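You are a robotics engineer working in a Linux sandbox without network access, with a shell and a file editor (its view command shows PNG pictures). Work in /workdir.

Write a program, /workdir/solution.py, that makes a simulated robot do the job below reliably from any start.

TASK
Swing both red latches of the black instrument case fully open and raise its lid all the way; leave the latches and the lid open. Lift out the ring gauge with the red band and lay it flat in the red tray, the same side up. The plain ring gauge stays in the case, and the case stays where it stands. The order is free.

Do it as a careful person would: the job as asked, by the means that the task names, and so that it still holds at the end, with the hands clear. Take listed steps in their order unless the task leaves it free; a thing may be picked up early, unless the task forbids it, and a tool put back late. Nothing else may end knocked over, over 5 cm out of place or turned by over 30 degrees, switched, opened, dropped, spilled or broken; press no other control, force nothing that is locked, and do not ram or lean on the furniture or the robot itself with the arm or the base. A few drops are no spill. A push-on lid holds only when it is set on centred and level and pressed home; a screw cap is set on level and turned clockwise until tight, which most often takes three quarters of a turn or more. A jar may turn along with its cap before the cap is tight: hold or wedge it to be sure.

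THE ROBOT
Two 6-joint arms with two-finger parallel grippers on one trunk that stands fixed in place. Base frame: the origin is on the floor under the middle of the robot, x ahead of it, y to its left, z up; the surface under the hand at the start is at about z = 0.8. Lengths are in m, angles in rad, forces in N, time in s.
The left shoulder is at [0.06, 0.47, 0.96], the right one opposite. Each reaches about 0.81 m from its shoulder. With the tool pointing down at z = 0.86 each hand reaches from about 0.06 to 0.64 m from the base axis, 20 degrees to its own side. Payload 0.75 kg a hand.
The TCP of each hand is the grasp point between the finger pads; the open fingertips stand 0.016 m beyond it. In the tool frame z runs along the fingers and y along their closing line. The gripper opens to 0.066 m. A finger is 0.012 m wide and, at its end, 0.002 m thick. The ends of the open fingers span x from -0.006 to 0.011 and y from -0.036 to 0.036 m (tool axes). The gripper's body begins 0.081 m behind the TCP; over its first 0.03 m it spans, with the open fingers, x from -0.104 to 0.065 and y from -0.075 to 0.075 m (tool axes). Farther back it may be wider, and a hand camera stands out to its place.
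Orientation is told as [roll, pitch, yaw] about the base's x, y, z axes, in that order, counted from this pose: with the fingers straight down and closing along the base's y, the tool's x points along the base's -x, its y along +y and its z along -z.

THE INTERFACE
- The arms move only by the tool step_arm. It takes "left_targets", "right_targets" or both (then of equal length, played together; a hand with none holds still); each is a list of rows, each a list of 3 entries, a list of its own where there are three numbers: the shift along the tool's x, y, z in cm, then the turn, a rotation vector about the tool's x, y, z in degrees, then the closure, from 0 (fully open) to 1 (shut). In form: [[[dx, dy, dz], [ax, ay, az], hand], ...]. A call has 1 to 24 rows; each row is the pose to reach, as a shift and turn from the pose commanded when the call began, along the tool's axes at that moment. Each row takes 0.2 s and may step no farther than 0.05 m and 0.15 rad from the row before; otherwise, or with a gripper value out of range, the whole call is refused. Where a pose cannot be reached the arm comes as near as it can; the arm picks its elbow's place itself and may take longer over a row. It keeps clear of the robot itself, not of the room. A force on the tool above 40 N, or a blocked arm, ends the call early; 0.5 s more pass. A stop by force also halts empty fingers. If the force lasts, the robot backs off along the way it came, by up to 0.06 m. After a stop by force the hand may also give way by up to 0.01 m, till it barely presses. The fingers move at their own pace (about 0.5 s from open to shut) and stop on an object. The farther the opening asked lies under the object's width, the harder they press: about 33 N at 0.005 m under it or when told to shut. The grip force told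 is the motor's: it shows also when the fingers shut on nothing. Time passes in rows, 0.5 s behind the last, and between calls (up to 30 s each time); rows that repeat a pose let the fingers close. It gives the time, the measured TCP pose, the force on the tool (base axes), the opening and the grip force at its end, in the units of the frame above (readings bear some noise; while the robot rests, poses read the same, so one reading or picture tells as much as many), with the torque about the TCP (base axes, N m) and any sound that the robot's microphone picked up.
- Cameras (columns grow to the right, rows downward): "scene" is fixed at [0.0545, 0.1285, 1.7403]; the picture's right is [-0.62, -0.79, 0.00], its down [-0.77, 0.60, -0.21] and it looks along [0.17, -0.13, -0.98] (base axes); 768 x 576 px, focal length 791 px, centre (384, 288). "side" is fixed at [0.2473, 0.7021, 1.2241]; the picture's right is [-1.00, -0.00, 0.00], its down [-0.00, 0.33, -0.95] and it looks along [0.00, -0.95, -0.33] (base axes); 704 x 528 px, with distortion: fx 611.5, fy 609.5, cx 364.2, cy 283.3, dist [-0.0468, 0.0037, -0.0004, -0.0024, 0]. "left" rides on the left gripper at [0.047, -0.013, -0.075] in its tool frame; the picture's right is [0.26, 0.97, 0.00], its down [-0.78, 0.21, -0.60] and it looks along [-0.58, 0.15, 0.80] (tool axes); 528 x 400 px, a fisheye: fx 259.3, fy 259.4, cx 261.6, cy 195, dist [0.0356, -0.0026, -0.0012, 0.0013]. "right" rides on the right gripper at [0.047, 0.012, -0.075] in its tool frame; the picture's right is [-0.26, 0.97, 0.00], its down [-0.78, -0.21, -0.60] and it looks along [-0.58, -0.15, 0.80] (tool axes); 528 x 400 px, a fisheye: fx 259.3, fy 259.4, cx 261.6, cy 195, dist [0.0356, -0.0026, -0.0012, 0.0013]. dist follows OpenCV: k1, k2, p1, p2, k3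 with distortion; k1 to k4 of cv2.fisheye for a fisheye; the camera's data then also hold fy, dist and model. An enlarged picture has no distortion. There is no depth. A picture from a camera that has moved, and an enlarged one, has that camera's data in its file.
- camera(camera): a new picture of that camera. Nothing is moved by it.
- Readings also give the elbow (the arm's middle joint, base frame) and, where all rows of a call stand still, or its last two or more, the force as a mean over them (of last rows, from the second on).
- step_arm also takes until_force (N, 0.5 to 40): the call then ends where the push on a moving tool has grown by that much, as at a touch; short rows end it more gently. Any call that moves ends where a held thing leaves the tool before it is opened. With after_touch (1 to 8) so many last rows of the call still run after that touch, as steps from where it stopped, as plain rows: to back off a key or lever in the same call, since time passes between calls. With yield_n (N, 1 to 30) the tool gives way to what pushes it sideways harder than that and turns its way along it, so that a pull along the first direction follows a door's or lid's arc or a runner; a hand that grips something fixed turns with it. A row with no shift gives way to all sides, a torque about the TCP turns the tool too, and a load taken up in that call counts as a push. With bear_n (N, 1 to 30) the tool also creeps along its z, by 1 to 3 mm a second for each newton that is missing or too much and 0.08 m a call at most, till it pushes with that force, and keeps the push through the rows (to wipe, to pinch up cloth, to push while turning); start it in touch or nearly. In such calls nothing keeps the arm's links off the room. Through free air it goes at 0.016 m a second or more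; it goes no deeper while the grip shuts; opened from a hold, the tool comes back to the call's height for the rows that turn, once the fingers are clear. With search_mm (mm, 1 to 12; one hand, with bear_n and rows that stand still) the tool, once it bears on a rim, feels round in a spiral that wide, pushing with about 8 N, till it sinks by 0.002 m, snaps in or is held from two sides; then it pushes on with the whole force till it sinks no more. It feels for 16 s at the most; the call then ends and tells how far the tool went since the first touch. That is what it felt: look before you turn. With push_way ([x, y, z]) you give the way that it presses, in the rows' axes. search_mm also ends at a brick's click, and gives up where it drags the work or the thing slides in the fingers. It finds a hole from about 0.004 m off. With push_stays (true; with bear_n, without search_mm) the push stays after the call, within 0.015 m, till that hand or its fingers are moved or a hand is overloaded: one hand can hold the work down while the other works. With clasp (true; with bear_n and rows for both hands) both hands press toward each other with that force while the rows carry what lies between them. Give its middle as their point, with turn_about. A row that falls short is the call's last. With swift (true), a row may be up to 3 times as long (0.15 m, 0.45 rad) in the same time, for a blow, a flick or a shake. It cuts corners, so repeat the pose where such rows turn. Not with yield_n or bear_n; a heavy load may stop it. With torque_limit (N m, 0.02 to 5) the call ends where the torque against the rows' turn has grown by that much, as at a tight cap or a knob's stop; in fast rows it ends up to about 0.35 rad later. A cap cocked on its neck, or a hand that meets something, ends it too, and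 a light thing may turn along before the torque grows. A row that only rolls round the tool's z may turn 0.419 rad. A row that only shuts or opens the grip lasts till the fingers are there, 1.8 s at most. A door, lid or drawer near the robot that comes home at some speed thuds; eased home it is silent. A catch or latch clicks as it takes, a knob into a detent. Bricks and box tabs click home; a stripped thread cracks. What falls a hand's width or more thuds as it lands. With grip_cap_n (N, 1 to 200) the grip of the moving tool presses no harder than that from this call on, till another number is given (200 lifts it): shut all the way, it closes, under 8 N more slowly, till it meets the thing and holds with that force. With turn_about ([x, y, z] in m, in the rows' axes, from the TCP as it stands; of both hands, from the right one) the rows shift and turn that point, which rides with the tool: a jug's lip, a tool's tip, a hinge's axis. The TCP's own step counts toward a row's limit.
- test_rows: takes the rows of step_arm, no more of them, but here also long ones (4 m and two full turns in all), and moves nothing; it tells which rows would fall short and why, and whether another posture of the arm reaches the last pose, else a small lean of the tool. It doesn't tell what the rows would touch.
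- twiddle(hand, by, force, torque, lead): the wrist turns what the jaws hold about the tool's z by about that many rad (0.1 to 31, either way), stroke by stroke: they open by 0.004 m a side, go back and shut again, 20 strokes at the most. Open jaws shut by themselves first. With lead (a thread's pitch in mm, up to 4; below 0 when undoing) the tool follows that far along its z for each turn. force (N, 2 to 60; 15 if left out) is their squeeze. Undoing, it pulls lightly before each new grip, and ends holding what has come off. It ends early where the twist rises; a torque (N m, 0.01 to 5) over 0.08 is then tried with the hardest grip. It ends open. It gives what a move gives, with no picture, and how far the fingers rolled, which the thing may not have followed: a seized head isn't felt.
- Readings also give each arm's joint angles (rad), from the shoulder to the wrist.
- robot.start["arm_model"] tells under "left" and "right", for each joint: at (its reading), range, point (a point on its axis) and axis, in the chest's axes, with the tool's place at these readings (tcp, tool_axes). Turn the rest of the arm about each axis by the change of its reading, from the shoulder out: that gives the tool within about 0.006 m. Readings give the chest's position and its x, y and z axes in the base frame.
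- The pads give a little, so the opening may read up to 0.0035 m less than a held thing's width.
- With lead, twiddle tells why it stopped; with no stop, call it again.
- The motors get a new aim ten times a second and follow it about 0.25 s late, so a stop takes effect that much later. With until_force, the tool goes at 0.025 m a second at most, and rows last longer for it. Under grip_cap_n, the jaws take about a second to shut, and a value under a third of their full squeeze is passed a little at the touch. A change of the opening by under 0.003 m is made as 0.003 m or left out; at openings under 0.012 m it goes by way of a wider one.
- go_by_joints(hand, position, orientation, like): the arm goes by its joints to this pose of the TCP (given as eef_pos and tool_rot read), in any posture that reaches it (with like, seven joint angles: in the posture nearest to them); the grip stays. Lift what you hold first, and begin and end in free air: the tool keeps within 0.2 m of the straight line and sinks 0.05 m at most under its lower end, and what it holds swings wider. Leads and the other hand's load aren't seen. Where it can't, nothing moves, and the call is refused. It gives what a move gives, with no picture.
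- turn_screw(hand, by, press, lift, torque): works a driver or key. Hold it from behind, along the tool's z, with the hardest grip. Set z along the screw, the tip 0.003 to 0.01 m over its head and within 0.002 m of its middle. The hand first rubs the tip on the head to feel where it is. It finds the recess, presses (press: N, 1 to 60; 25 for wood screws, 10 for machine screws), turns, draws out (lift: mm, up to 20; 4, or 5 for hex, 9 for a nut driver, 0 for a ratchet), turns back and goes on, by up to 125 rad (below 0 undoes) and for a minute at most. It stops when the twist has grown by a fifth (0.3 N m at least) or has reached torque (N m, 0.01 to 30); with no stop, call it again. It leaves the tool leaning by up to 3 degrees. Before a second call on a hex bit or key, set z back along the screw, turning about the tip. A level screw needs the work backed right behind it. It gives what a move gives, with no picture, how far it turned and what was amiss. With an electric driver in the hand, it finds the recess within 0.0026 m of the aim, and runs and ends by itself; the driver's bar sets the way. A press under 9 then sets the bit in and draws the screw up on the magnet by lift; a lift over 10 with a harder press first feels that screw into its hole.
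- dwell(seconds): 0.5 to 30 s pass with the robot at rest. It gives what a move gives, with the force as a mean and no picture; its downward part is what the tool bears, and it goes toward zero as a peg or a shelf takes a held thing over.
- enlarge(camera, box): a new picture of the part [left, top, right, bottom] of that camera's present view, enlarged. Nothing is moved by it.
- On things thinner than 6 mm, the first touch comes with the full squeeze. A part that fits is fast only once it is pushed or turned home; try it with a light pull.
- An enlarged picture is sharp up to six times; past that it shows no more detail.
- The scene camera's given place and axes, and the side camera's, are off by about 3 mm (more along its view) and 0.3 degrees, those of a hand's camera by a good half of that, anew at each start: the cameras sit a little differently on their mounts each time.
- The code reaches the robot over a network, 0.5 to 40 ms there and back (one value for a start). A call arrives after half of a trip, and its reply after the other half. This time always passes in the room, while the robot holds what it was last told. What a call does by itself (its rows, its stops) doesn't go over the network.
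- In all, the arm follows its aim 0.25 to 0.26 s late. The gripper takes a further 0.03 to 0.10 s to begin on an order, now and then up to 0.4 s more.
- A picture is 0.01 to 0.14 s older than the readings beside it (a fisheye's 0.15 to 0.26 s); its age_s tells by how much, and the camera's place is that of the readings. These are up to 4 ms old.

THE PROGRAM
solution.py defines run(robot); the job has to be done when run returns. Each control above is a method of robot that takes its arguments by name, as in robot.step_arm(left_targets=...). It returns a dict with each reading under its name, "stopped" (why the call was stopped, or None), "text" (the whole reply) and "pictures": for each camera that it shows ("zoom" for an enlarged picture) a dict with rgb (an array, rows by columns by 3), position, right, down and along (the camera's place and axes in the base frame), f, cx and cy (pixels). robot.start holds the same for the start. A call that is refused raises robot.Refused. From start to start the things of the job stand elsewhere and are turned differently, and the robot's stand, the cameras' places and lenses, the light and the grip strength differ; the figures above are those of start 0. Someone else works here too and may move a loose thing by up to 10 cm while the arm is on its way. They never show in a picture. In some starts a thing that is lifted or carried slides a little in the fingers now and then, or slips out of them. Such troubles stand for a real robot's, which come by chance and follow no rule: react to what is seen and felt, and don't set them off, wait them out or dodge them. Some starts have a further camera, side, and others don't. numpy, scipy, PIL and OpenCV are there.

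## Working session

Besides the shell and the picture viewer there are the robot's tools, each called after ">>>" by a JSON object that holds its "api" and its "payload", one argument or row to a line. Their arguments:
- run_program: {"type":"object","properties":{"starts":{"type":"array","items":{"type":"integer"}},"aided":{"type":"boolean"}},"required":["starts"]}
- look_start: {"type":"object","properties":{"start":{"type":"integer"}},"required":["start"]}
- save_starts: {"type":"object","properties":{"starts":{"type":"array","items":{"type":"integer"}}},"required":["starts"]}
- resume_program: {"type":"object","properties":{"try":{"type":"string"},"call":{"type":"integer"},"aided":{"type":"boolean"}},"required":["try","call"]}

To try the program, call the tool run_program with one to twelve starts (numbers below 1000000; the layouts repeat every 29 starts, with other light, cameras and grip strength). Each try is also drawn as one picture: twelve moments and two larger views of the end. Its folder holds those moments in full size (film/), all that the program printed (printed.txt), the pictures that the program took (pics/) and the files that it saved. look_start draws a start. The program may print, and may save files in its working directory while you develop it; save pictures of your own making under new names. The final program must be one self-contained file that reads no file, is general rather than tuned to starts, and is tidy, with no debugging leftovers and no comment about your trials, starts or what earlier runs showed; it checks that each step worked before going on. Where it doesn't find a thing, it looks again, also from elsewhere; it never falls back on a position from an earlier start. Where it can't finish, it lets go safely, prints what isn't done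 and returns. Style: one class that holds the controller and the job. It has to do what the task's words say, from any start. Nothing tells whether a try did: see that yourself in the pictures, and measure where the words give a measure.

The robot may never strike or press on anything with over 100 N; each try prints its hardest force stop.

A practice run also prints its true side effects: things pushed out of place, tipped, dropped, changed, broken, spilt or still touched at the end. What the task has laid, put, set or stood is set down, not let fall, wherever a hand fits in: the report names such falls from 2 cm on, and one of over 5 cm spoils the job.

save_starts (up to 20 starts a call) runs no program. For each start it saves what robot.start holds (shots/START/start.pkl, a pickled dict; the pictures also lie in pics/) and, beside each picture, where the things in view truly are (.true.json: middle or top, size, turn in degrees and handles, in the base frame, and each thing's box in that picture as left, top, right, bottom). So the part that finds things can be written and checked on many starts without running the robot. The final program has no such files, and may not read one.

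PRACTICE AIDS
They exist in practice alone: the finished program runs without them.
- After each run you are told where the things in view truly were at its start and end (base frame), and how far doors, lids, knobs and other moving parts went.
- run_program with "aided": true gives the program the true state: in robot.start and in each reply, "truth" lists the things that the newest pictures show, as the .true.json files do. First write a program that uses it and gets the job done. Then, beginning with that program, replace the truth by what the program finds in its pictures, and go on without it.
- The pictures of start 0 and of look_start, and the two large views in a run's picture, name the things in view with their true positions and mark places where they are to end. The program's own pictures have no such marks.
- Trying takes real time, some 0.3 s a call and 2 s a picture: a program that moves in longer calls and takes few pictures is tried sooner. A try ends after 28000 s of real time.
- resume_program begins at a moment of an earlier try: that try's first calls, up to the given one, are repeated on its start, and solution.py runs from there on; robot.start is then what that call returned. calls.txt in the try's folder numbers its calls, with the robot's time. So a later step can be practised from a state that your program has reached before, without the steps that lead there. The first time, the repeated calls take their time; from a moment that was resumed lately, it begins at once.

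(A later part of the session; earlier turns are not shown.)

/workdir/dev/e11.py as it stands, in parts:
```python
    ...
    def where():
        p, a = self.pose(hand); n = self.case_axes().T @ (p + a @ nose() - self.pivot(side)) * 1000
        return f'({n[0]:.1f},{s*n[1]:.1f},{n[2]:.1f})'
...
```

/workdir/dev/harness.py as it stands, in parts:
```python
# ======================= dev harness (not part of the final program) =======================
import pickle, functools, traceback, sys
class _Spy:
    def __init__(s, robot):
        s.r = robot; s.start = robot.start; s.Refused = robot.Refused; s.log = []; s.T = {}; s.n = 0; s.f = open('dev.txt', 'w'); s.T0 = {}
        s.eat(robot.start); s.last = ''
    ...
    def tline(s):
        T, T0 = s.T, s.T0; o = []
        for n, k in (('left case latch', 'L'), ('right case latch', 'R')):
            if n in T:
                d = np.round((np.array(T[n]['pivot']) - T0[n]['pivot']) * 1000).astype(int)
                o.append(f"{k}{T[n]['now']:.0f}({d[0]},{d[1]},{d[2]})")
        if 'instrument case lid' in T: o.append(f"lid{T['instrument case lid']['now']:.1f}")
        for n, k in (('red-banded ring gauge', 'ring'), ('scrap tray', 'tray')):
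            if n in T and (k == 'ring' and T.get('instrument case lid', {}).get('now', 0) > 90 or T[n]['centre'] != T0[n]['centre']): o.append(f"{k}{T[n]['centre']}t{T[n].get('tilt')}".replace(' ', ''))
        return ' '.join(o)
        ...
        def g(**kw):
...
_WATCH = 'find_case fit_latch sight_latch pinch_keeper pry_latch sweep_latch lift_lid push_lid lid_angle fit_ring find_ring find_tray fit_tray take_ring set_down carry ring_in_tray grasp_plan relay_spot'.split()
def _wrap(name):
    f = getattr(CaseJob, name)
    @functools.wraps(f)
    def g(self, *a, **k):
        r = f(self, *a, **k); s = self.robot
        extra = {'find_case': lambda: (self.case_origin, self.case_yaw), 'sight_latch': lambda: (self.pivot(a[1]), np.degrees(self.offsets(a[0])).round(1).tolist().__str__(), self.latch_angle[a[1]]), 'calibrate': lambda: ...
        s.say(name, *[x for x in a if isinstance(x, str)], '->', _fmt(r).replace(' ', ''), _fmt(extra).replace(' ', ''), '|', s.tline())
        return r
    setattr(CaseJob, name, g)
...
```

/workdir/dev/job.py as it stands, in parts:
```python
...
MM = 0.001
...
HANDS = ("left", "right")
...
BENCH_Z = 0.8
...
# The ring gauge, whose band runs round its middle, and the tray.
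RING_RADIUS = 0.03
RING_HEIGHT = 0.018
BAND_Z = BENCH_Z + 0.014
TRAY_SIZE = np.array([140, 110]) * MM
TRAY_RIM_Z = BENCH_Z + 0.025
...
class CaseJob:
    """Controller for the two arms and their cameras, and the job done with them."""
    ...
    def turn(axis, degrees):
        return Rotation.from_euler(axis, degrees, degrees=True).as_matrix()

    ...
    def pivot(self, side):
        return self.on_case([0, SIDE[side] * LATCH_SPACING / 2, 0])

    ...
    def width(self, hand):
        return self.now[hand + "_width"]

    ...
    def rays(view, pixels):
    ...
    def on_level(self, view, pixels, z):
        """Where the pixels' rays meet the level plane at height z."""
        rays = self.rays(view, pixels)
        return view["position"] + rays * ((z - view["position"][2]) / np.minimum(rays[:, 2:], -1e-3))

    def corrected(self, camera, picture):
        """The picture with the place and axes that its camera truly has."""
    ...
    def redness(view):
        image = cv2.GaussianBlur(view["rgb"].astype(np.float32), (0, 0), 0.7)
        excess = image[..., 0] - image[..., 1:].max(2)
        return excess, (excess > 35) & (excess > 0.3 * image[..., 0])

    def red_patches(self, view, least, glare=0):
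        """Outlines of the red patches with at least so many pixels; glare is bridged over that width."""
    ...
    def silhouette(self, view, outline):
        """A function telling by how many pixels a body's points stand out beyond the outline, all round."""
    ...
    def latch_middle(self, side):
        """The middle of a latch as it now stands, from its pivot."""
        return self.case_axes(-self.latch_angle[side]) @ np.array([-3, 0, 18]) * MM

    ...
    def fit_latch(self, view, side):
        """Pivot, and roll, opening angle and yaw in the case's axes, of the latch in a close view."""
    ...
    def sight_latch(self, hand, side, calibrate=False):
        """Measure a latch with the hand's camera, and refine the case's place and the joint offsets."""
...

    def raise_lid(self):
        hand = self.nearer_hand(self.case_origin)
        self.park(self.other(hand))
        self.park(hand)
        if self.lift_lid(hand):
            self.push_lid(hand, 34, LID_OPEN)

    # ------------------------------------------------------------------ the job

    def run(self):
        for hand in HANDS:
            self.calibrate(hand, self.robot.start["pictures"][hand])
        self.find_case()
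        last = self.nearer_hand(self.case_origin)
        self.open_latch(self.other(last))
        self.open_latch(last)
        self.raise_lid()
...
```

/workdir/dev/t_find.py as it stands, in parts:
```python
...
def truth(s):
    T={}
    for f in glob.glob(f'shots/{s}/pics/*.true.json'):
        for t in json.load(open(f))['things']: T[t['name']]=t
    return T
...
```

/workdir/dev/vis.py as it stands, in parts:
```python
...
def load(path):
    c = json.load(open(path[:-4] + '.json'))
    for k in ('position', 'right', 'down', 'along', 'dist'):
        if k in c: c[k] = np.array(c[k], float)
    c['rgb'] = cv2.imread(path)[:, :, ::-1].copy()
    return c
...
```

View /tmp/s.png

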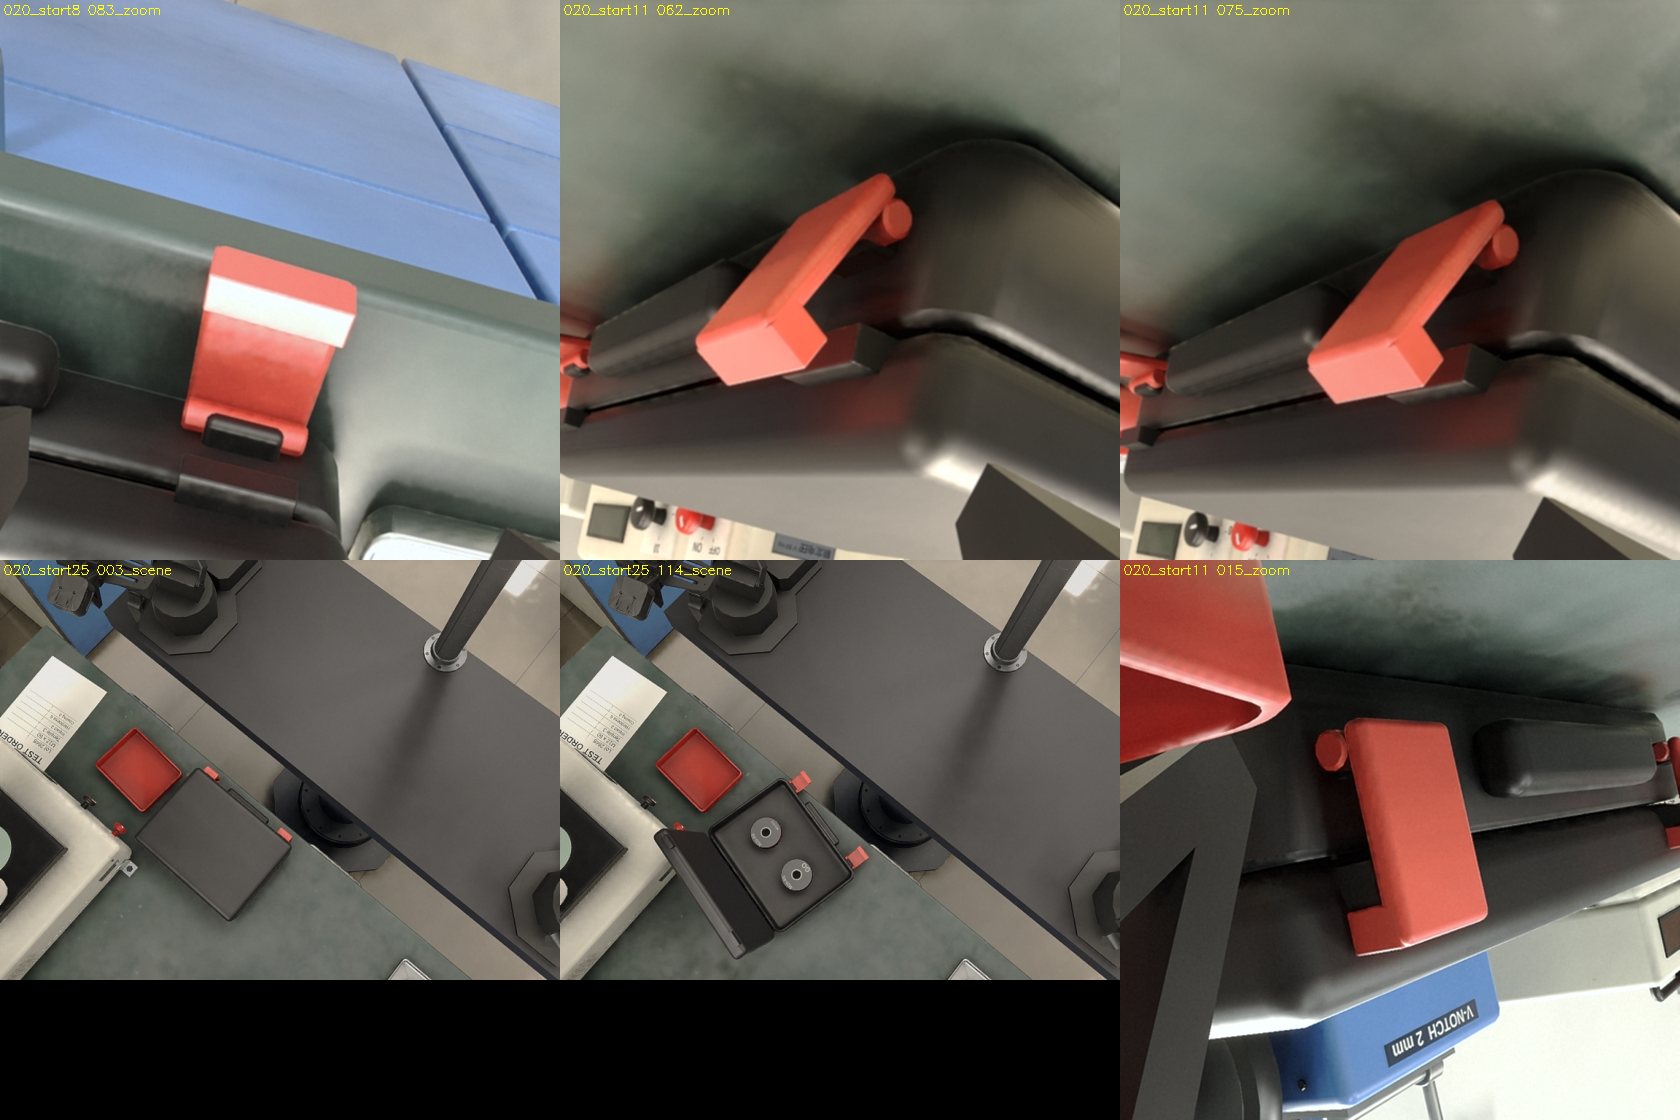

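```bash
cd /workdir
python3 - <<'E'
h=open('/workdir/dev/harness.py').read()
h=h.replace("        r = f(self, *a, **k); s = self.robot\n","""        r = f(self, *a, **k); s = self.robot
        if name in _KEEP: s.kept.append(dict(name=name, n=s.n, args=a, result=r, T=dict(s.T), state={k: copy.deepcopy(getattr(self, k)) for k in ('estimate', 'case_origin', 'latch_angle', 'latch_touched')}))
""").replace("import pickle, functools","import copy, pickle, functools").replace("s.log = [];","s.log = []; s.kept = [];").replace("def _wrap(name):","_KEEP = 'fit_latch fit_ring spot_ring fit_tray'.split()\ndef _wrap(name):")
h+="    pickle.dump(spy.kept, open('kept.pkl', 'wb'))\n"
open('/workdir/dev/harness.py','w').write(h)
E
cat > dev/t_latch.py <<'E'
"""offline: fit_latch on all zooms of given runs (uncorrected camera poses), against truth"""
import pickle,sys,glob,json,numpy as np,cv2,time
sys.path.insert(0,'dev')
from job import *
class R: pass
r=R(); r.start=pickle.load(open('shots/0/start.pkl','rb'))
j=CaseJob(r)
def cases(run):
    L=[e for e in pickle.load(open(run+'/log.pkl','rb')) if e['name']=='enlarge']
    F=sorted(glob.glob(run+'/pics/*_zoom.png'))
    for e,f in zip(L,F):
        v=json.load(open(f[:-3]+'json')); v={k:(np.array(x) if isinstance(x,list) else x) for k,x in v.items()}
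        v['rgb']=cv2.imread(f)[...,::-1].copy()
        b=e['kw']['box']
        if b[2]-b[0]!=160: continue
        T=e['T']; 
        if 'left case latch' not in T: continue
        pl,pr=np.array(T['left case latch']['pivot']),np.array(T['right case latch']['pivot'])
        side='left' if np.linalg.norm(pl-v['position'])<np.linalg.norm(pr-v['position']) else 'right'
        yield f,v,side,pl,pr,T[side+' case latch']['now']
for run in sys.argv[1:]:
    out=[]
    for f,v,side,pl,pr,ang in cases(run):
        j.case_origin=(pl+pr)/2; j.estimate[14]=np.arctan2(pr[0]-pl[0],pl[1]-pr[1]); j.latch_angle[side]=ang; j.latch_touched[side]=ang>1
        # put the expected latch at the picture's centre, as the calibrated program has it
        c=j.pivot(side)+j.latch_middle(side); ray=j.rays(v,[[v['rgb'].shape[1]/2,v['rgb'].shape[0]/2]])[0]
        v['position']=c-ray*np.linalg.norm(c-v['position'])
        t=time.time(); g=j.fit_latch(v,side); t=time.time()-t
        out.append(f"{f[-12:-9]}{side[0]}{ang:.0f}:"+('NONE' if g is None else f"{g[1][1]-ang:+.0f}")+(f"/{j.last:.1f}" if hasattr(j,'last') else ''))
    print(run[5:],*out,f't={t:.2f}')
E
python3 dev/t_latch.py runs/020_start0 runs/020_start8 runs/020_start11 runs/020_start25 runs/012_start11 runs/012_start19; python3 - <<'E'
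import cv2,numpy as np
im=cv2.imread('/workdir/runs/020_start11/pics/062_zoom.png').astype(float); e=im[...,2]-im[...,:2].max(2)
for p in ((400,300),(300,260),(250,300),(330,250),(370,230),(210,300),(240,230),(200,300),(330,200)): print(p,im[p][::-1],e[p])
E
```

```text
020_start0 011r0:+3 015r0:+3 027r40:+3 037r80:+4 048l0:-1 053l0:-0 065l32:-0 075l80:+1 084l80:-0 088l80:-1 093l80:-0 t=0.06
020_start8 010r0:-2 014r0:-2 027r39:-1 036r80:-0 047l0:-1 052l0:-1 064l28:-1 074l80:+0 083l80:NONE t=0.13
020_start11 011r0:-0 015r0:+0 027r27:+0 035r80:+1 046l0:-2 050l0:-1 062l28:NONE 075l28:NONE 087l28:NONE 099l28:NONE 111l28:NONE 123l28:NONE 133l28:NONE 144l28:NONE t=0.07
020_start25 010l0:-2 014l0:-2 026l23:-1 035l80:-0 046r0:-0 051r0:+0 063r23:+1 072r80:+2 081r80:-1 085r80:+1 090r80:+1 t=0.06
012_start11 009r0:+1 013r0:+2 018r0:+1 027r2:NONE 030r6:NONE 039r47:+2 049r80:+3 059r75:+2 067r75:+3 077r75:+3 086r75:+3 095r76:+3 104r76:+3 114r80:+3 t=0.06
012_start19 007r0:+1 011r0:+0 015r0:+0 024r6:+0 028r8:NONE 031r10:NONE 034r12:+1 041r12:+1 046r12:+1 060r48:+2 067r80:+3 075l0:-4 079l0:-3 084l0:-3 092l2:NONE 095l5:NONE 098l8:NONE 102l10:NONE 109l10:-3 113l10:-3 124l48:-1 131l80:-1 134l80:-1 t=0.06
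(400, 300) [86. 53. 46.] 33.0
(300, 260) [42. 30. 26.] 12.0
(250, 300) [23. 14. 12.] 9.0
(330, 250) [88. 34. 28.] 54.0
(370, 230) [57. 39. 36.] 18.0
(210, 300) [77. 15. 10.] 62.0
(240, 230) [180.  82.  61.] 98.0
(200, 300) [156.  61.  47.] 95.0
(330, 200) [255. 162. 146.] 93.0
```

```bash
cd /workdir; cat > dev/ed.py <<'E'
class Ed:
    def __init__(s,f='/workdir/dev/job.py'): s.f=f; s.s=open(f).read()
    def rep(s,a,b):
        assert s.s.count(a)==1,(s.s.count(a),a); s.s=s.s.replace(a,b)
    def cut(s,a,b,new):
        i=s.s.index(a); j=s.s.index(b,i); s.s=s.s[:i]+new+s.s[j:]
    def save(s): open(s.f,'w').write(s.s)
E
python3 - <<'E'
import sys; sys.path.insert(0,'dev'); from ed import Ed
e=Ed()
e.cut("    def red_patches(self","    def silhouette(",'''    def red_patches(self, view, least, glare=0):
        """Outlines of the red patches with at least so many pixels; glare is bridged over that width."""
        excess, mask = self.redness(view)
        pale = np.zeros_like(mask)
        if glare:
            disc = cv2.getStructuringElement(cv2.MORPH_ELLIPSE, (glare, glare))
            near = cv2.dilate(mask.astype(np.uint8), disc)
            pale = (view["rgb"][..., 0] > 225) & ((cv2.erode(near, disc) > 0) | (near > 0) & (excess > 15))
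        count, labels, stats, _ = cv2.connectedComponentsWithStats((mask | pale).astype(np.uint8))
        outlines = []
        for label in np.flatnonzero(stats[1:, 4] >= least) + 1:
            x, y, wide, high, _ = stats[label]
            corner = np.maximum([x - 4, y - 4], 0)
            window = np.s_[corner[1]:y + high + 4, corner[0]:x + wide + 4]
            patch = labels[window] == label
            values = np.maximum(excess[window] / np.percentile(excess[window][patch], 70), pale[window] & patch)
            fine = cv2.resize(values * cv2.dilate(patch.astype(np.uint8), np.ones((5, 5))), None, fx=4, fy=4) > 0.52
            contours, _ = cv2.findContours(fine.astype(np.uint8), cv2.RETR_EXTERNAL, cv2.CHAIN_APPROX_SIMPLE)
            areas = np.array([cv2.contourArea(contour) for contour in contours])
            outline = np.vstack(list(itertools.compress(contours, areas >= 0.12 * areas.max())))
            outlines.append((outline[:, 0] + 0.5) / 4 - 0.5 + corner)
        return outlines

''')
e.rep("glare=25","glare=61")
e.cut("        angles = (0, 40, 80) if","    def sight_latch(",'''        limits = [-60, -60, -60, -20, -12, -30], [60, 60, 60, 20, 95, 30]
        fit = min((least_squares(residuals, [0, 0, 0, 0, angle, 0], loss="soft_l1", bounds=limits)
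                   for angle in ((0, 40, 80) if self.latch_touched[side] else (0,))), key=lambda fit: fit.cost)
        fit = least_squares(residuals, fit.x, loss="cauchy", f_scale=2, bounds=limits)
        self.last = np.percentile(abs(fit.fun[:48]), 70) * 0.4
        if 0.4 * np.percentile(abs(fit.fun[:48]), 70) > 1.5 or np.linalg.norm(fit.x[:3]) > 40:
            return None
        return near + fit.x[:3] * MM, fit.x[3:]

''')
e.save()
E
python3 dev/t_latch.py runs/020_start0 runs/020_start8 runs/020_start11 runs/020_start25 runs/012_start11 runs/012_start19; cat dev/t_find.py
```

```text
020_start0 011r0:+3/0.5 015r0:+3/0.7 027r40:+3/0.5 037r80:+4/0.5 048l0:-1/0.6 053l0:-0/0.4 065l32:-0/0.5 075l80:+1/0.4 084l80:-0/0.4 088l80:-1/0.5 093l80:-1/0.6 t=0.10
020_start8 010r0:-2/0.6 014r0:-2/0.6 027r39:-1/0.4 036r80:-0/0.4 047l0:-1/0.5 052l0:-1/0.7 064l28:-1/0.4 074l80:+0/0.3 083l80:+1/0.3 t=0.08
020_start11 011r0:-0/0.5 015r0:+0/0.6 027r27:+0/0.6 035r80:+1/0.4 046l0:-2/0.6 050l0:-1/0.5 062l28:-2/0.4 075l28:-1/0.3 087l28:-1/0.4 099l28:-1/0.4 111l28:-1/0.5 123l28:-1/0.4 133l28:-1/0.5 144l28:-1/0.4 t=0.09
020_start25 010l0:-2/0.5 014l0:-2/0.5 026l23:-1/0.5 035l80:-1/0.4 046r0:-0/0.6 051r0:+0/0.4 063r23:+1/0.4 072r80:+2/0.5 081r80:-1/0.4 085r80:+1/0.4 090r80:+1/0.5 t=0.08
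012_start11 009r0:+1/0.3 013r0:+2/0.4 018r0:+1/0.4 027r2:+2/0.4 030r6:+2/0.4 039r47:+2/0.4 049r80:+3/0.4 059r75:+3/0.4 067r75:+3/0.4 077r75:+3/0.4 086r75:+3/0.5 095r76:+3/0.5 104r76:+3/0.4 114r80:+2/0.4 t=0.09
012_start19 007r0:+1/0.4 011r0:+0/0.3 015r0:+0/0.3 024r6:+0/0.3 028r8:NONE/6.6 031r10:NONE/7.8 034r12:NONE/8.9 041r12:+1/0.4 046r12:+1/0.4 060r48:+3/0.4 067r80:+3/0.4 075l0:-5/0.2 079l0:-3/0.3 084l0:-3/0.3 092l2:NONE/2.9 095l5:NONE/2.8 098l8:NONE/3.9 102l10:NONE/3.3 109l10:-3/0.4 113l10:-3/0.4 124l48:-1/0.4 131l80:-1/0.4 134l80:-1/0.5 t=0.10
import sys,pickle,json,glob,numpy as np,time
sys.path.insert(0,'dev'); from job import *
class R: pass
def truth(s):
    T={}
    for f in glob.glob(f'shots/{s}/pics/*.true.json'):
        for t in json.load(open(f))['things']: T[t['name']]=t
    return T
if __name__=='__main__':
  for s in range(29):
    r=R(); r.start=pickle.load(open(f'shots/{s}/start.pkl','rb')); j=CaseJob(r); T=truth(s); o=[]
    for cam in ('scene','left','right'):
        p=j.latch_pair(j.corrected(cam,r.start['pictures'][cam]))
        o.append('-' if not p else str([np.round((p[0][k]-T[k+' case latch']['pivot'])[:2]*1000).astype(int).tolist() for k in HANDS]+[round(p[1])]).replace(' ',''))
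    t=time.time()
    for h in HANDS: j.calibrate(h,r.start['pictures'][h]); o.append(str(np.round(j.camera_error[h]*1000,1).tolist()).replace(' ',''))
    print(s,*o)
```

```bash
cd /workdir; python3 - <<'E'
import pickle,cv2,numpy as np
rows=[]
for run in ('020_start0','020_start25'):
    V=pickle.load(open(f'runs/{run}/views.pkl','rb')); print(run,[(v['view']['rgb'].shape,np.round(v['view']['position'],2).tolist()) for v in V]); print(V[-1]['T']['red-banded ring gauge'])
    ims=[cv2.resize(v['view']['rgb'][...,::-1],(int(400*v['view']['rgb'].shape[1]/v['view']['rgb'].shape[0]),400)) for i,v in enumerate(V) if i in (0,2,3,5)]
    rows.append(np.hstack(ims))
cv2.imwrite('/tmp/s.png',np.vstack(rows))
E
```

```text
020_start0 [((400, 528, 3), [0.21, 0.14, 0.95]), ((576, 768, 3), [0.05, 0.13, 1.74]), ((400, 528, 3), [0.28, 0.16, 0.96]), ((528, 528, 3), [0.28, 0.16, 0.96]), ((400, 528, 3), [0.31, 0.1, 0.9]), ((528, 528, 3), [0.31, 0.1, 0.9])]
{'name': 'red-banded ring gauge', 'centre': [0.394, 0.063, 0.814], 'size': [0.06, 0.06, 0.018], 'yaw': -89.0, 'tilt': 0, 'foot_top_z': [0.805, 0.823]}
020_start25 [((400, 528, 3), [0.2, -0.12, 0.95]), ((576, 768, 3), [0.41, 0.08, 1.93]), ((400, 528, 3), [0.28, -0.14, 0.96]), ((528, 528, 3), [0.28, -0.14, 0.96]), ((400, 528, 3), [0.31, -0.19, 0.9]), ((528, 528, 3), [0.31, -0.19, 0.9])]
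{'name': 'red-banded ring gauge', 'centre': [0.384, -0.13, 0.814], 'size': [0.06, 0.06, 0.018], 'yaw': -101.0, 'tilt': 0, 'foot_top_z': [0.805, 0.823]}
```

View /tmp/s.png

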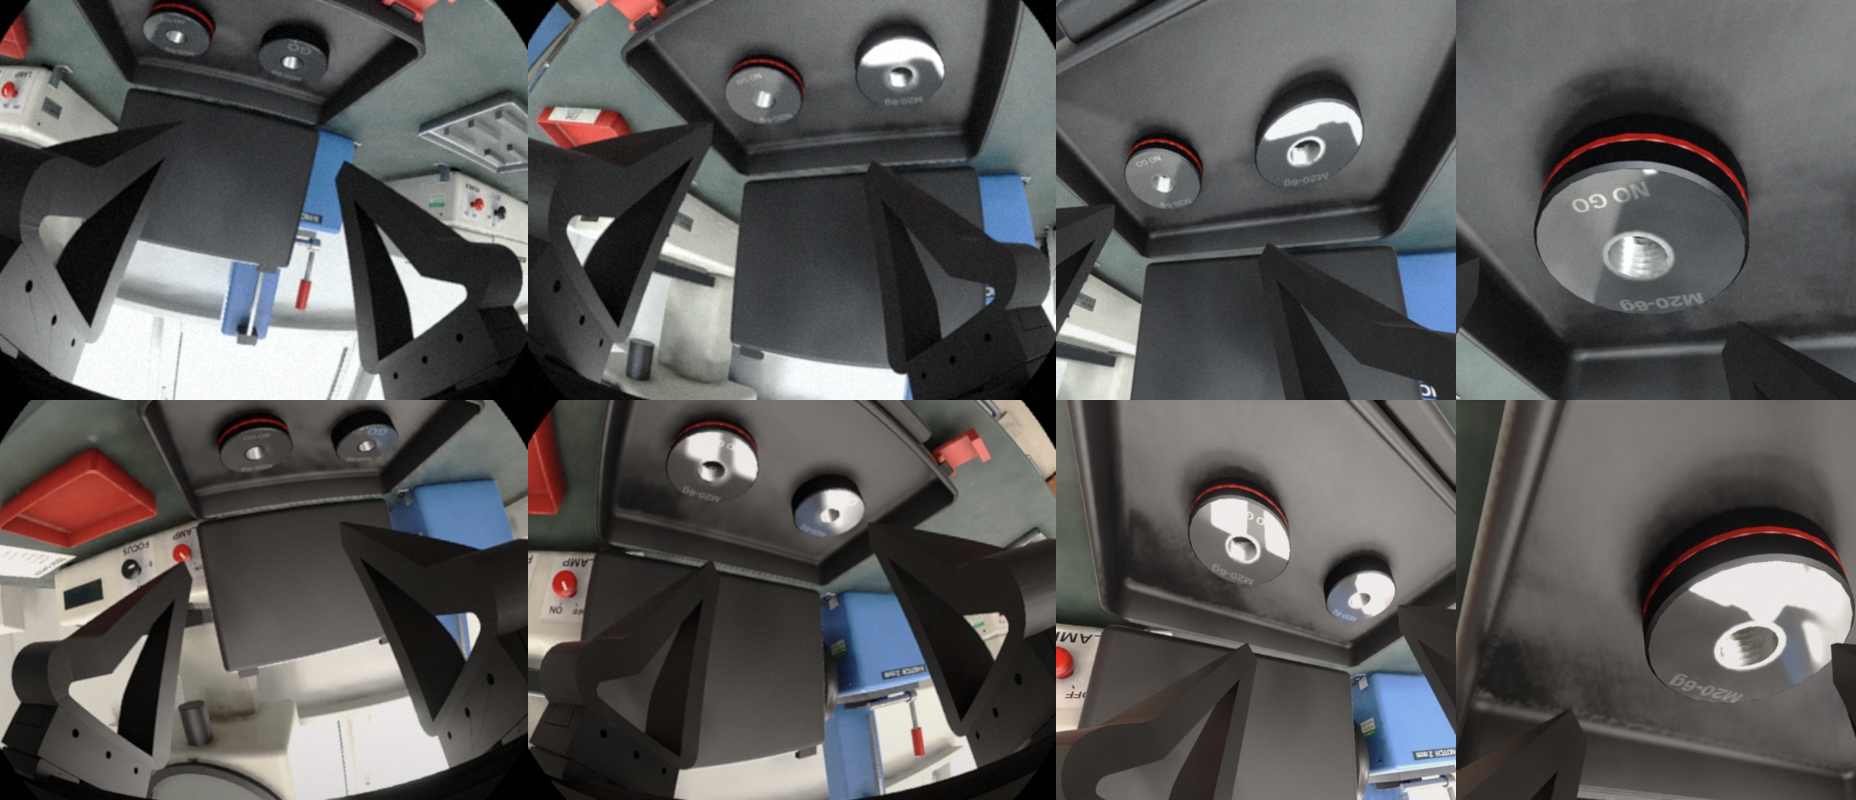

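```bash
cd /workdir; python3 - <<'E'
import sys; sys.path.insert(0,'dev'); from ed import Ed
e=Ed()
e.rep("        self.last = np.percentile(abs(fit.fun[:48]), 70) * 0.4\n","")
e.rep("    # ------------------------------------------------------------------ the job\n",'''    # ------------------------------------------------------------------ seeing the ring and the tray

    def band_rays(self, view):
        """The steep rays on which the picture shows thin red lines."""
        excess, _ = self.redness(view)
        size = int(view["f"] / 16) | 1
        thin = cv2.morphologyEx(excess, cv2.MORPH_TOPHAT, cv2.getStructuringElement(cv2.MORPH_ELLIPSE, (size, size)))
        least = np.maximum.reduce([0.5 * excess, 0.2 * view["rgb"][..., 0], 0.5 * cv2.dilate(thin, np.ones((7, 7)))])
        rays = self.rays(view, np.argwhere((np.minimum(thin, excess) > least) & (thin > 18))[:, ::-1])
        return rays[rays[:, 2] < -0.3]

    def fit_ring(self, view):
        """Middle and axis of the ring whose red band the picture shows, or None."""
        eye, rays = view["position"], self.band_rays(view)
        if len(rays) < 40:
            return None
        flat = (eye + rays * (BAND_Z - eye[2]) / rays[:, 2:])[:, :2]
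        cells = np.unique(np.round(flat / 0.002), axis=0) * 0.002
        ways = np.arctan2(*(cells - eye[:2]).T[::-1])[:, None] + np.linspace(-1.4, 1.4, 29)
        votes, xs, ys = np.histogram2d((cells[:, :1] + BAND_RADIUS * np.cos(ways)).ravel(),
                                       (cells[:, 1:] + BAND_RADIUS * np.sin(ways)).ravel(),
                                       300, eye[:2, None] + [-0.45, 0.45])
        votes = cv2.GaussianBlur(votes, (0, 0), 1)
        for _ in range(4):
            row, column = np.unravel_index(np.argmax(votes), votes.shape)
            cv2.circle(votes, (int(column), int(row)), 7, 0, -1)
            guess = np.array([xs[row] + 0.0015, ys[column] + 0.0015, BAND_Z])
            near = rays[np.linalg.norm(flat - guess[:2], axis=1) < BAND_RADIUS + 0.014]
            ring = self.fit_band(eye, near[::len(near) // 600 + 1], guess) if len(near) >= 40 else None
            if ring is not None:
                return ring
        return None

    def fit_band(self, eye, rays, guess):
        """The circle through the rays, if they follow a long enough arc of it on the camera's side."""
        def misses(x):
            frame = self.turn("xy", x[3:])
            start, ways = (eye - guess - x[:3] * MM) @ frame, rays @ frame
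            hits = start[:2] - ways[:, :2] * start[2] / ways[:, 2:]
            radius = np.linalg.norm(hits, axis=1)
            outward = np.sum(hits * ways[:, :2], axis=1) / radius
            bearing = np.angle((hits @ [1, 1j]) / (start[:2] @ [1, 1j]), deg=True)
            return (radius - BAND_RADIUS) / MM * abs(ways[:, 2]) / np.hypot(ways[:, 2], outward), bearing

        def residuals(x):
            return np.r_[misses(x)[0] / 1.5, x[2:] / [4, 3, 3] * np.sqrt(len(rays)) / 70]

        fit = least_squares(residuals, np.zeros(5), loss="soft_l1").x
        miss, bearing = misses(fit)
        good = (abs(miss) < 2.2) & (abs(bearing) < 110)
        arc = 10 * np.count_nonzero(np.histogram(bearing[good], 22, (-110, 110))[0] > len(rays) / 150)
        self.last = (good.mean().round(2), arc, fit.round(1).tolist())
        if good.mean() < 0.75 or arc < 100 or abs(fit[2]) > 30:
            return None
        return guess + fit[:3] * MM, self.turn("xy", fit[3:])[:, 2]

    @staticmethod
    def beyond_box(points, middle, yaw, size):
        """How far points lie outside a rectangle on the bench; below zero inside it."""
        local = ((points[..., 0] - middle[0]) + 1j * (points[..., 1] - middle[1])) * np.exp(-1j * np.radians(yaw))
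        return np.maximum(abs(local.real) - size[0] / 2, abs(local.imag) - size[1] / 2)

    def fit_tray(self, view):
        """The x, y and yaw of the red tray, which may be partly hidden, or None."""
        guess, most = None, 0.12 * np.prod(TRAY_SIZE)
        for outline in self.red_patches(view, 400):
            flat = self.on_level(view, outline, TRAY_RIM_Z)
            middle = (flat.min(0) + flat.max(0)) / 2
            area = cv2.contourArea(cv2.convexHull(flat[:, :2].astype(np.float32)))
            if (most < area < 2.2 * np.prod(TRAY_SIZE) and np.ptp(flat, axis=0).max() < 0.26
                    and np.linalg.norm(middle - self.chest) < 0.9
                    and min(np.linalg.norm(middle - self.pivot(side)) for side in HANDS) > 0.055):
                guess, most = middle[:2], area
        if guess is None:
            return None
        mask = self.redness(view)[1]
        stride = 2 if view["position"][2] > 1.3 else 5
        pixels = np.argwhere(np.ones_like(mask)[::stride, ::stride]) * stride
        levels = np.array([self.on_level(view, pixels[:, ::-1], z)[:, :2] for z in (TRAY_RIM_Z, BENCH_Z + 0.004)])
        near = np.linalg.norm(levels[0] - guess, axis=1) < 0.17
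        levels, red = levels[:, near], mask[tuple(pixels[near].T)]

        def covered(x, soft, every=1):
            beyond = self.beyond_box(levels[:, ::every], guess + x[:2] * MM, x[2], TRAY_SIZE).min(0)
            return np.clip(0.5 - beyond / soft, 0, 1)

        def cost(x, soft=0.004, every=1):
            return covered(x, soft, every) @ np.where(red[::every], -1, 0.3)

        grid = np.array(list(itertools.product(range(-48, 49, 12), range(-48, 49, 12), range(0, 180, 15))), float)
        best = grid[np.argsort([cost(x, 0.012, 7) for x in grid])[:6]]
        fit = min((minimize(cost, x, method="Nelder-Mead",
                            options=dict(xatol=0.3, fatol=0.5, initial_simplex=x + 6 * np.eye(4, 3))) for x in best),
                  key=lambda fit: fit.fun).x
        inside = covered(fit, 0.004)
        self.last = (round(inside @ red / inside.sum(), 2), round(most / np.prod(TRAY_SIZE), 2))
        return np.r_[guess + fit[:2] * MM, fit[2]] if inside @ red > 0.25 * inside.sum() else None

    # ------------------------------------------------------------------ the job
''')
e.rep("RING_RADIUS = 0.03\n","RING_RADIUS = 0.03\nBAND_RADIUS = 0.0303\n")
e.save()
E
cat > dev/t_ring.py <<'E'
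import pickle,sys,glob,json,numpy as np,cv2,time
sys.path.insert(0,'dev')
from job import *
from t_find import truth
class R: pass
r=R(); r.start=pickle.load(open('shots/0/start.pkl','rb'))
j=CaseJob(r)
f=lambda a:np.round(a*1000,1).tolist()
for run in ('012_start19','020_start0','020_start25'):
    for i,v in enumerate(pickle.load(open(f'runs/{run}/views.pkl','rb'))):
        j.case_origin=v['origin']; j.estimate[14]=np.radians(v['yaw']); j.last=None
        t=time.time(); g=j.fit_ring(v['view']); l=j.last; t1=time.time()-t; j.last=None; tr=j.fit_tray(v['view']); T=v['T']
        print(run,i,None if g is None else f(g[0]-T['red-banded ring gauge']['centre']),l,'| tray',None if tr is None else (f(tr[:2]-T['scrap tray']['centre'][:2]),round((tr[2]-T['scrap tray']['yaw']+90)%180-90)),j.last,f'{t1:.2f} {time.time()-t-t1:.2f}')
for s in range(29):
    st=pickle.load(open(f'shots/{s}/start.pkl','rb')); r.start=st; j=CaseJob(r); T=truth(s); o=[]
    j.case_origin=(np.array(T['left case latch']['pivot'])+T['right case latch']['pivot'])/2
    for cam in ('scene','right','left'):
        v=j.corrected(cam,st['pictures'][cam]); j.last=None; tr=j.fit_tray(v)
        o.append('-' if tr is None else f"{np.round((tr[:2]-T['scrap tray']['centre'][:2])*1000).astype(int).tolist()}{round((tr[2]-T['scrap tray']['yaw']+90)%180-90)}/{j.last[0]}/{j.last[1]}".replace(' ',''))
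        if j.fit_ring(v) is not None: o.append('FALSE RING')
    print(s,*o,end=' | ' if s%2==0 else '\n')
E
python3 dev/t_ring.py 2>&1 | sed 's/np.float64//g; s/np.int64//g'
```

```text
012_start19 0 None ((1.0), (30), [-180.9, 26.4, 113.2, 3.2, 24.9]) | tray None None 0.32 0.01
012_start19 1 None ((1.0), (20), [-55.0, 10.6, 989.6, 0.4, 4.4]) | tray ([0.2, 9.8], 0) ((0.99), (1.02)) 0.68 0.43
012_start19 2 None ((1.0), (10), [-4.2, 167.2, 133.5, 8.8, -1.6]) | tray ([-12.2, 13.7], -17) ((0.66), (0.68)) 0.22 0.08
012_start19 3 [4.2, 7.9, 0.7] ((1.0), (140), [1.7, 0.6, 0.7, -1.6, -2.2]) | tray ([-52.2, 32.6], 55) ((0.59), (0.2)) 0.03 0.11
012_start19 4 [4.8, 8.1, -0.0] ((1.0), (150), [2.2, 0.8, -0.0, -0.5, -1.7]) | tray None None 0.05 0.02
020_start0 0 None ((1.0), (10), [-187.2, 252.4, 128.6, 5.0, -8.6]) | tray ([27.1, -8.6], -4) ((0.61), (0.22)) 0.20 0.08
020_start0 1 None ((1.0), (40), [-229.0, 102.7, 916.9, 81.0, 0.5]) | tray ([-0.9, -2.2], 0) ((0.95), (1.06)) 0.32 0.35
020_start0 2 None ((1.0), (10), [-22.4, 374.2, 142.9, -0.6, 6.8]) | tray ([-8.4, 4.6], -8) ((0.44), (0.66)) 0.25 0.08
020_start0 3 [-0.3, 6.1, 5.2] ((1.0), (150), [-0.6, 1.8, 5.2, -2.2, -4.9]) | tray None None 0.04 0.01
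020_start0 4 [-2.6, 5.9, 8.6] ((1.0), (120), [-4.1, -0.7, 8.6, -7.8, -6.7]) | tray None None 0.03 0.01
020_start0 5 [1.1, 5.3, 0.7] ((1.0), (140), [-0.3, -1.3, 0.7, -1.0, -1.9]) | tray None None 0.05 0.02
020_start25 0 None ((1.0), (10), [-161.6, -24.5, 126.2, 3.9, 5.8]) | tray ([-0.1, 1.3], 0) ((0.97), (1.17)) 0.36 0.09
020_start25 1 None ((1.0), (10), [149.4, 232.5, 1092.5, 4.9, -1.3]) | tray ([2.8, 1.4], 0) ((0.99), (1.04)) 0.34 0.31
020_start25 2 [-1.1, 1.3, 7.9] ((1.0), (130), [-3.1, 0.7, 7.9, -1.1, -8.1]) | tray ([-10.6, 16.2], -85) ((0.75), (0.13)) 0.03 0.10
020_start25 3 [0.7, 1.7, 2.3] ((1.0), (140), [-1.3, 1.2, 2.3, -0.8, -2.5]) | tray None None 0.03 0.01
020_start25 4 None ((1.0), (10), [-33.8, -242.7, 79.9, -1.2, -9.4]) | tray ([-11.3, 18.4], -90) ((0.86), (0.16)) 0.15 0.14
020_start25 5 [-0.2, 1.5, 3.7] ((1.0), (140), [-0.8, -0.8, 3.7, 1.1, -3.4]) | tray None None 0.05 0.01
0 [-3,-2]0/0.54/0.84 [28,-32]2/0.87/1.11 [-1,-20]2/0.94/1.16 | 1 [-1,6]0/0.98/1.03 [-19,5]-1/0.84/0.92 [18,14]0/0.97/1.07
2 [-2,-3]-1/0.99/1.13 [-28,-14]1/0.87/0.97 [8,24]-4/0.84/0.83 | 3 [-4,4]-1/0.99/1.0 [-10,1]-1/0.91/0.99 [-55,-42]-11/0.99/1.19
4 [-1,-3]0/0.99/1.02 [15,-5]-1/0.86/0.92 [-12,30]2/0.86/1.03 | 5 [3,-7]0/0.96/1.03 [-24,31]2/0.89/0.93 [-5,-6]-88/0.77/0.84
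6 [1,2]0/0.98/1.01 [-2,13]-2/0.95/1.02 [-8,44]-3/0.81/0.88 | 7 [7,0]0/0.98/1.02 [-16,-14]4/0.81/0.94 [17,19]3/0.88/0.98
8 [-1,5]0/0.99/1.04 [13,10]-8/0.94/1.19 [-10,40]0/0.83/0.84 | 9 [5,1]0/0.99/1.04 [4,-27]2/0.99/1.1 [-90,818]62/0.26/0.35
10 [-2,-2]0/0.98/1.02 [-11,4]1/0.94/1.02 [22,6]0/0.97/1.09 | 11 [4,-5]0/0.99/1.02 [19,-3]-4/0.84/0.96 [-215,964]16/0.77/0.86
12 [0,-3]0/0.99/1.0 [2,6]1/0.98/1.05 [7,-7]89/0.4/0.37 | 13 [3,0]0/0.99/1.02 [2,-7]1/0.97/1.05 [-20,-43]3/1.0/1.09
14 [1,1]1/0.99/1.02 [-22,-3]10/0.34/0.37 [-22,15]-1/0.78/0.86 | 15 [1,-9]0/0.97/1.07 [2,-1]-3/0.96/1.0 [-16,-9]-2/0.92/1.11
16 [3,-3]0/0.96/0.99 [22,6]1/1.0/1.09 [3,-50]-79/0.65/0.64 | 17 [-1,-2]0/0.62/0.67 [22,3]-2/0.98/1.05 [-30,-15]1/0.94/1.1
18 [-4,-2]-1/0.99/1.11 [-27,-2]-1/0.87/0.96 [-32,-21]-13/0.48/0.55 | 19 [1,8]0/0.7/0.84 [-1,-41]-3/0.8/1.0 [-5,-7]2/0.75/0.76
20 [0,-4]-1/0.82/0.94 [0,1]-4/0.99/1.02 [-12,-30]-3/0.98/1.13 | 21 [-1,2]0/0.98/1.01 [-6,74]-1/1.0/1.35 [-4,-42]0/1.0/1.33
22 [4,1]0/0.99/1.01 [27,-20]0/1.0/1.21 [-42,-40]-88/0.73/0.74 | 23 [2,-10]0/0.99/1.04 [-21,11]1/0.88/0.95 [-11,-7]-4/0.97/1.11
24 [-3,-3]1/0.99/1.02 [-26,20]-2/0.9/0.95 [-16,38]-1/0.82/0.87 | 25 [3,0]1/0.97/1.01 [-10,-5]2/0.98/0.98 -
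26 [4,2]0/0.99/1.05 [-21,-15]-4/0.47/0.84 [-38,-6]87/0.96/0.71 | 27 [-3,4]0/0.98/1.02 [-9,0]-1/0.99/1.02 -
28 [4,-5]-1/0.97/1.02 [-6,-17]-4/0.86/1.0 [-24,-43]6/0.98/1.25 | 
```

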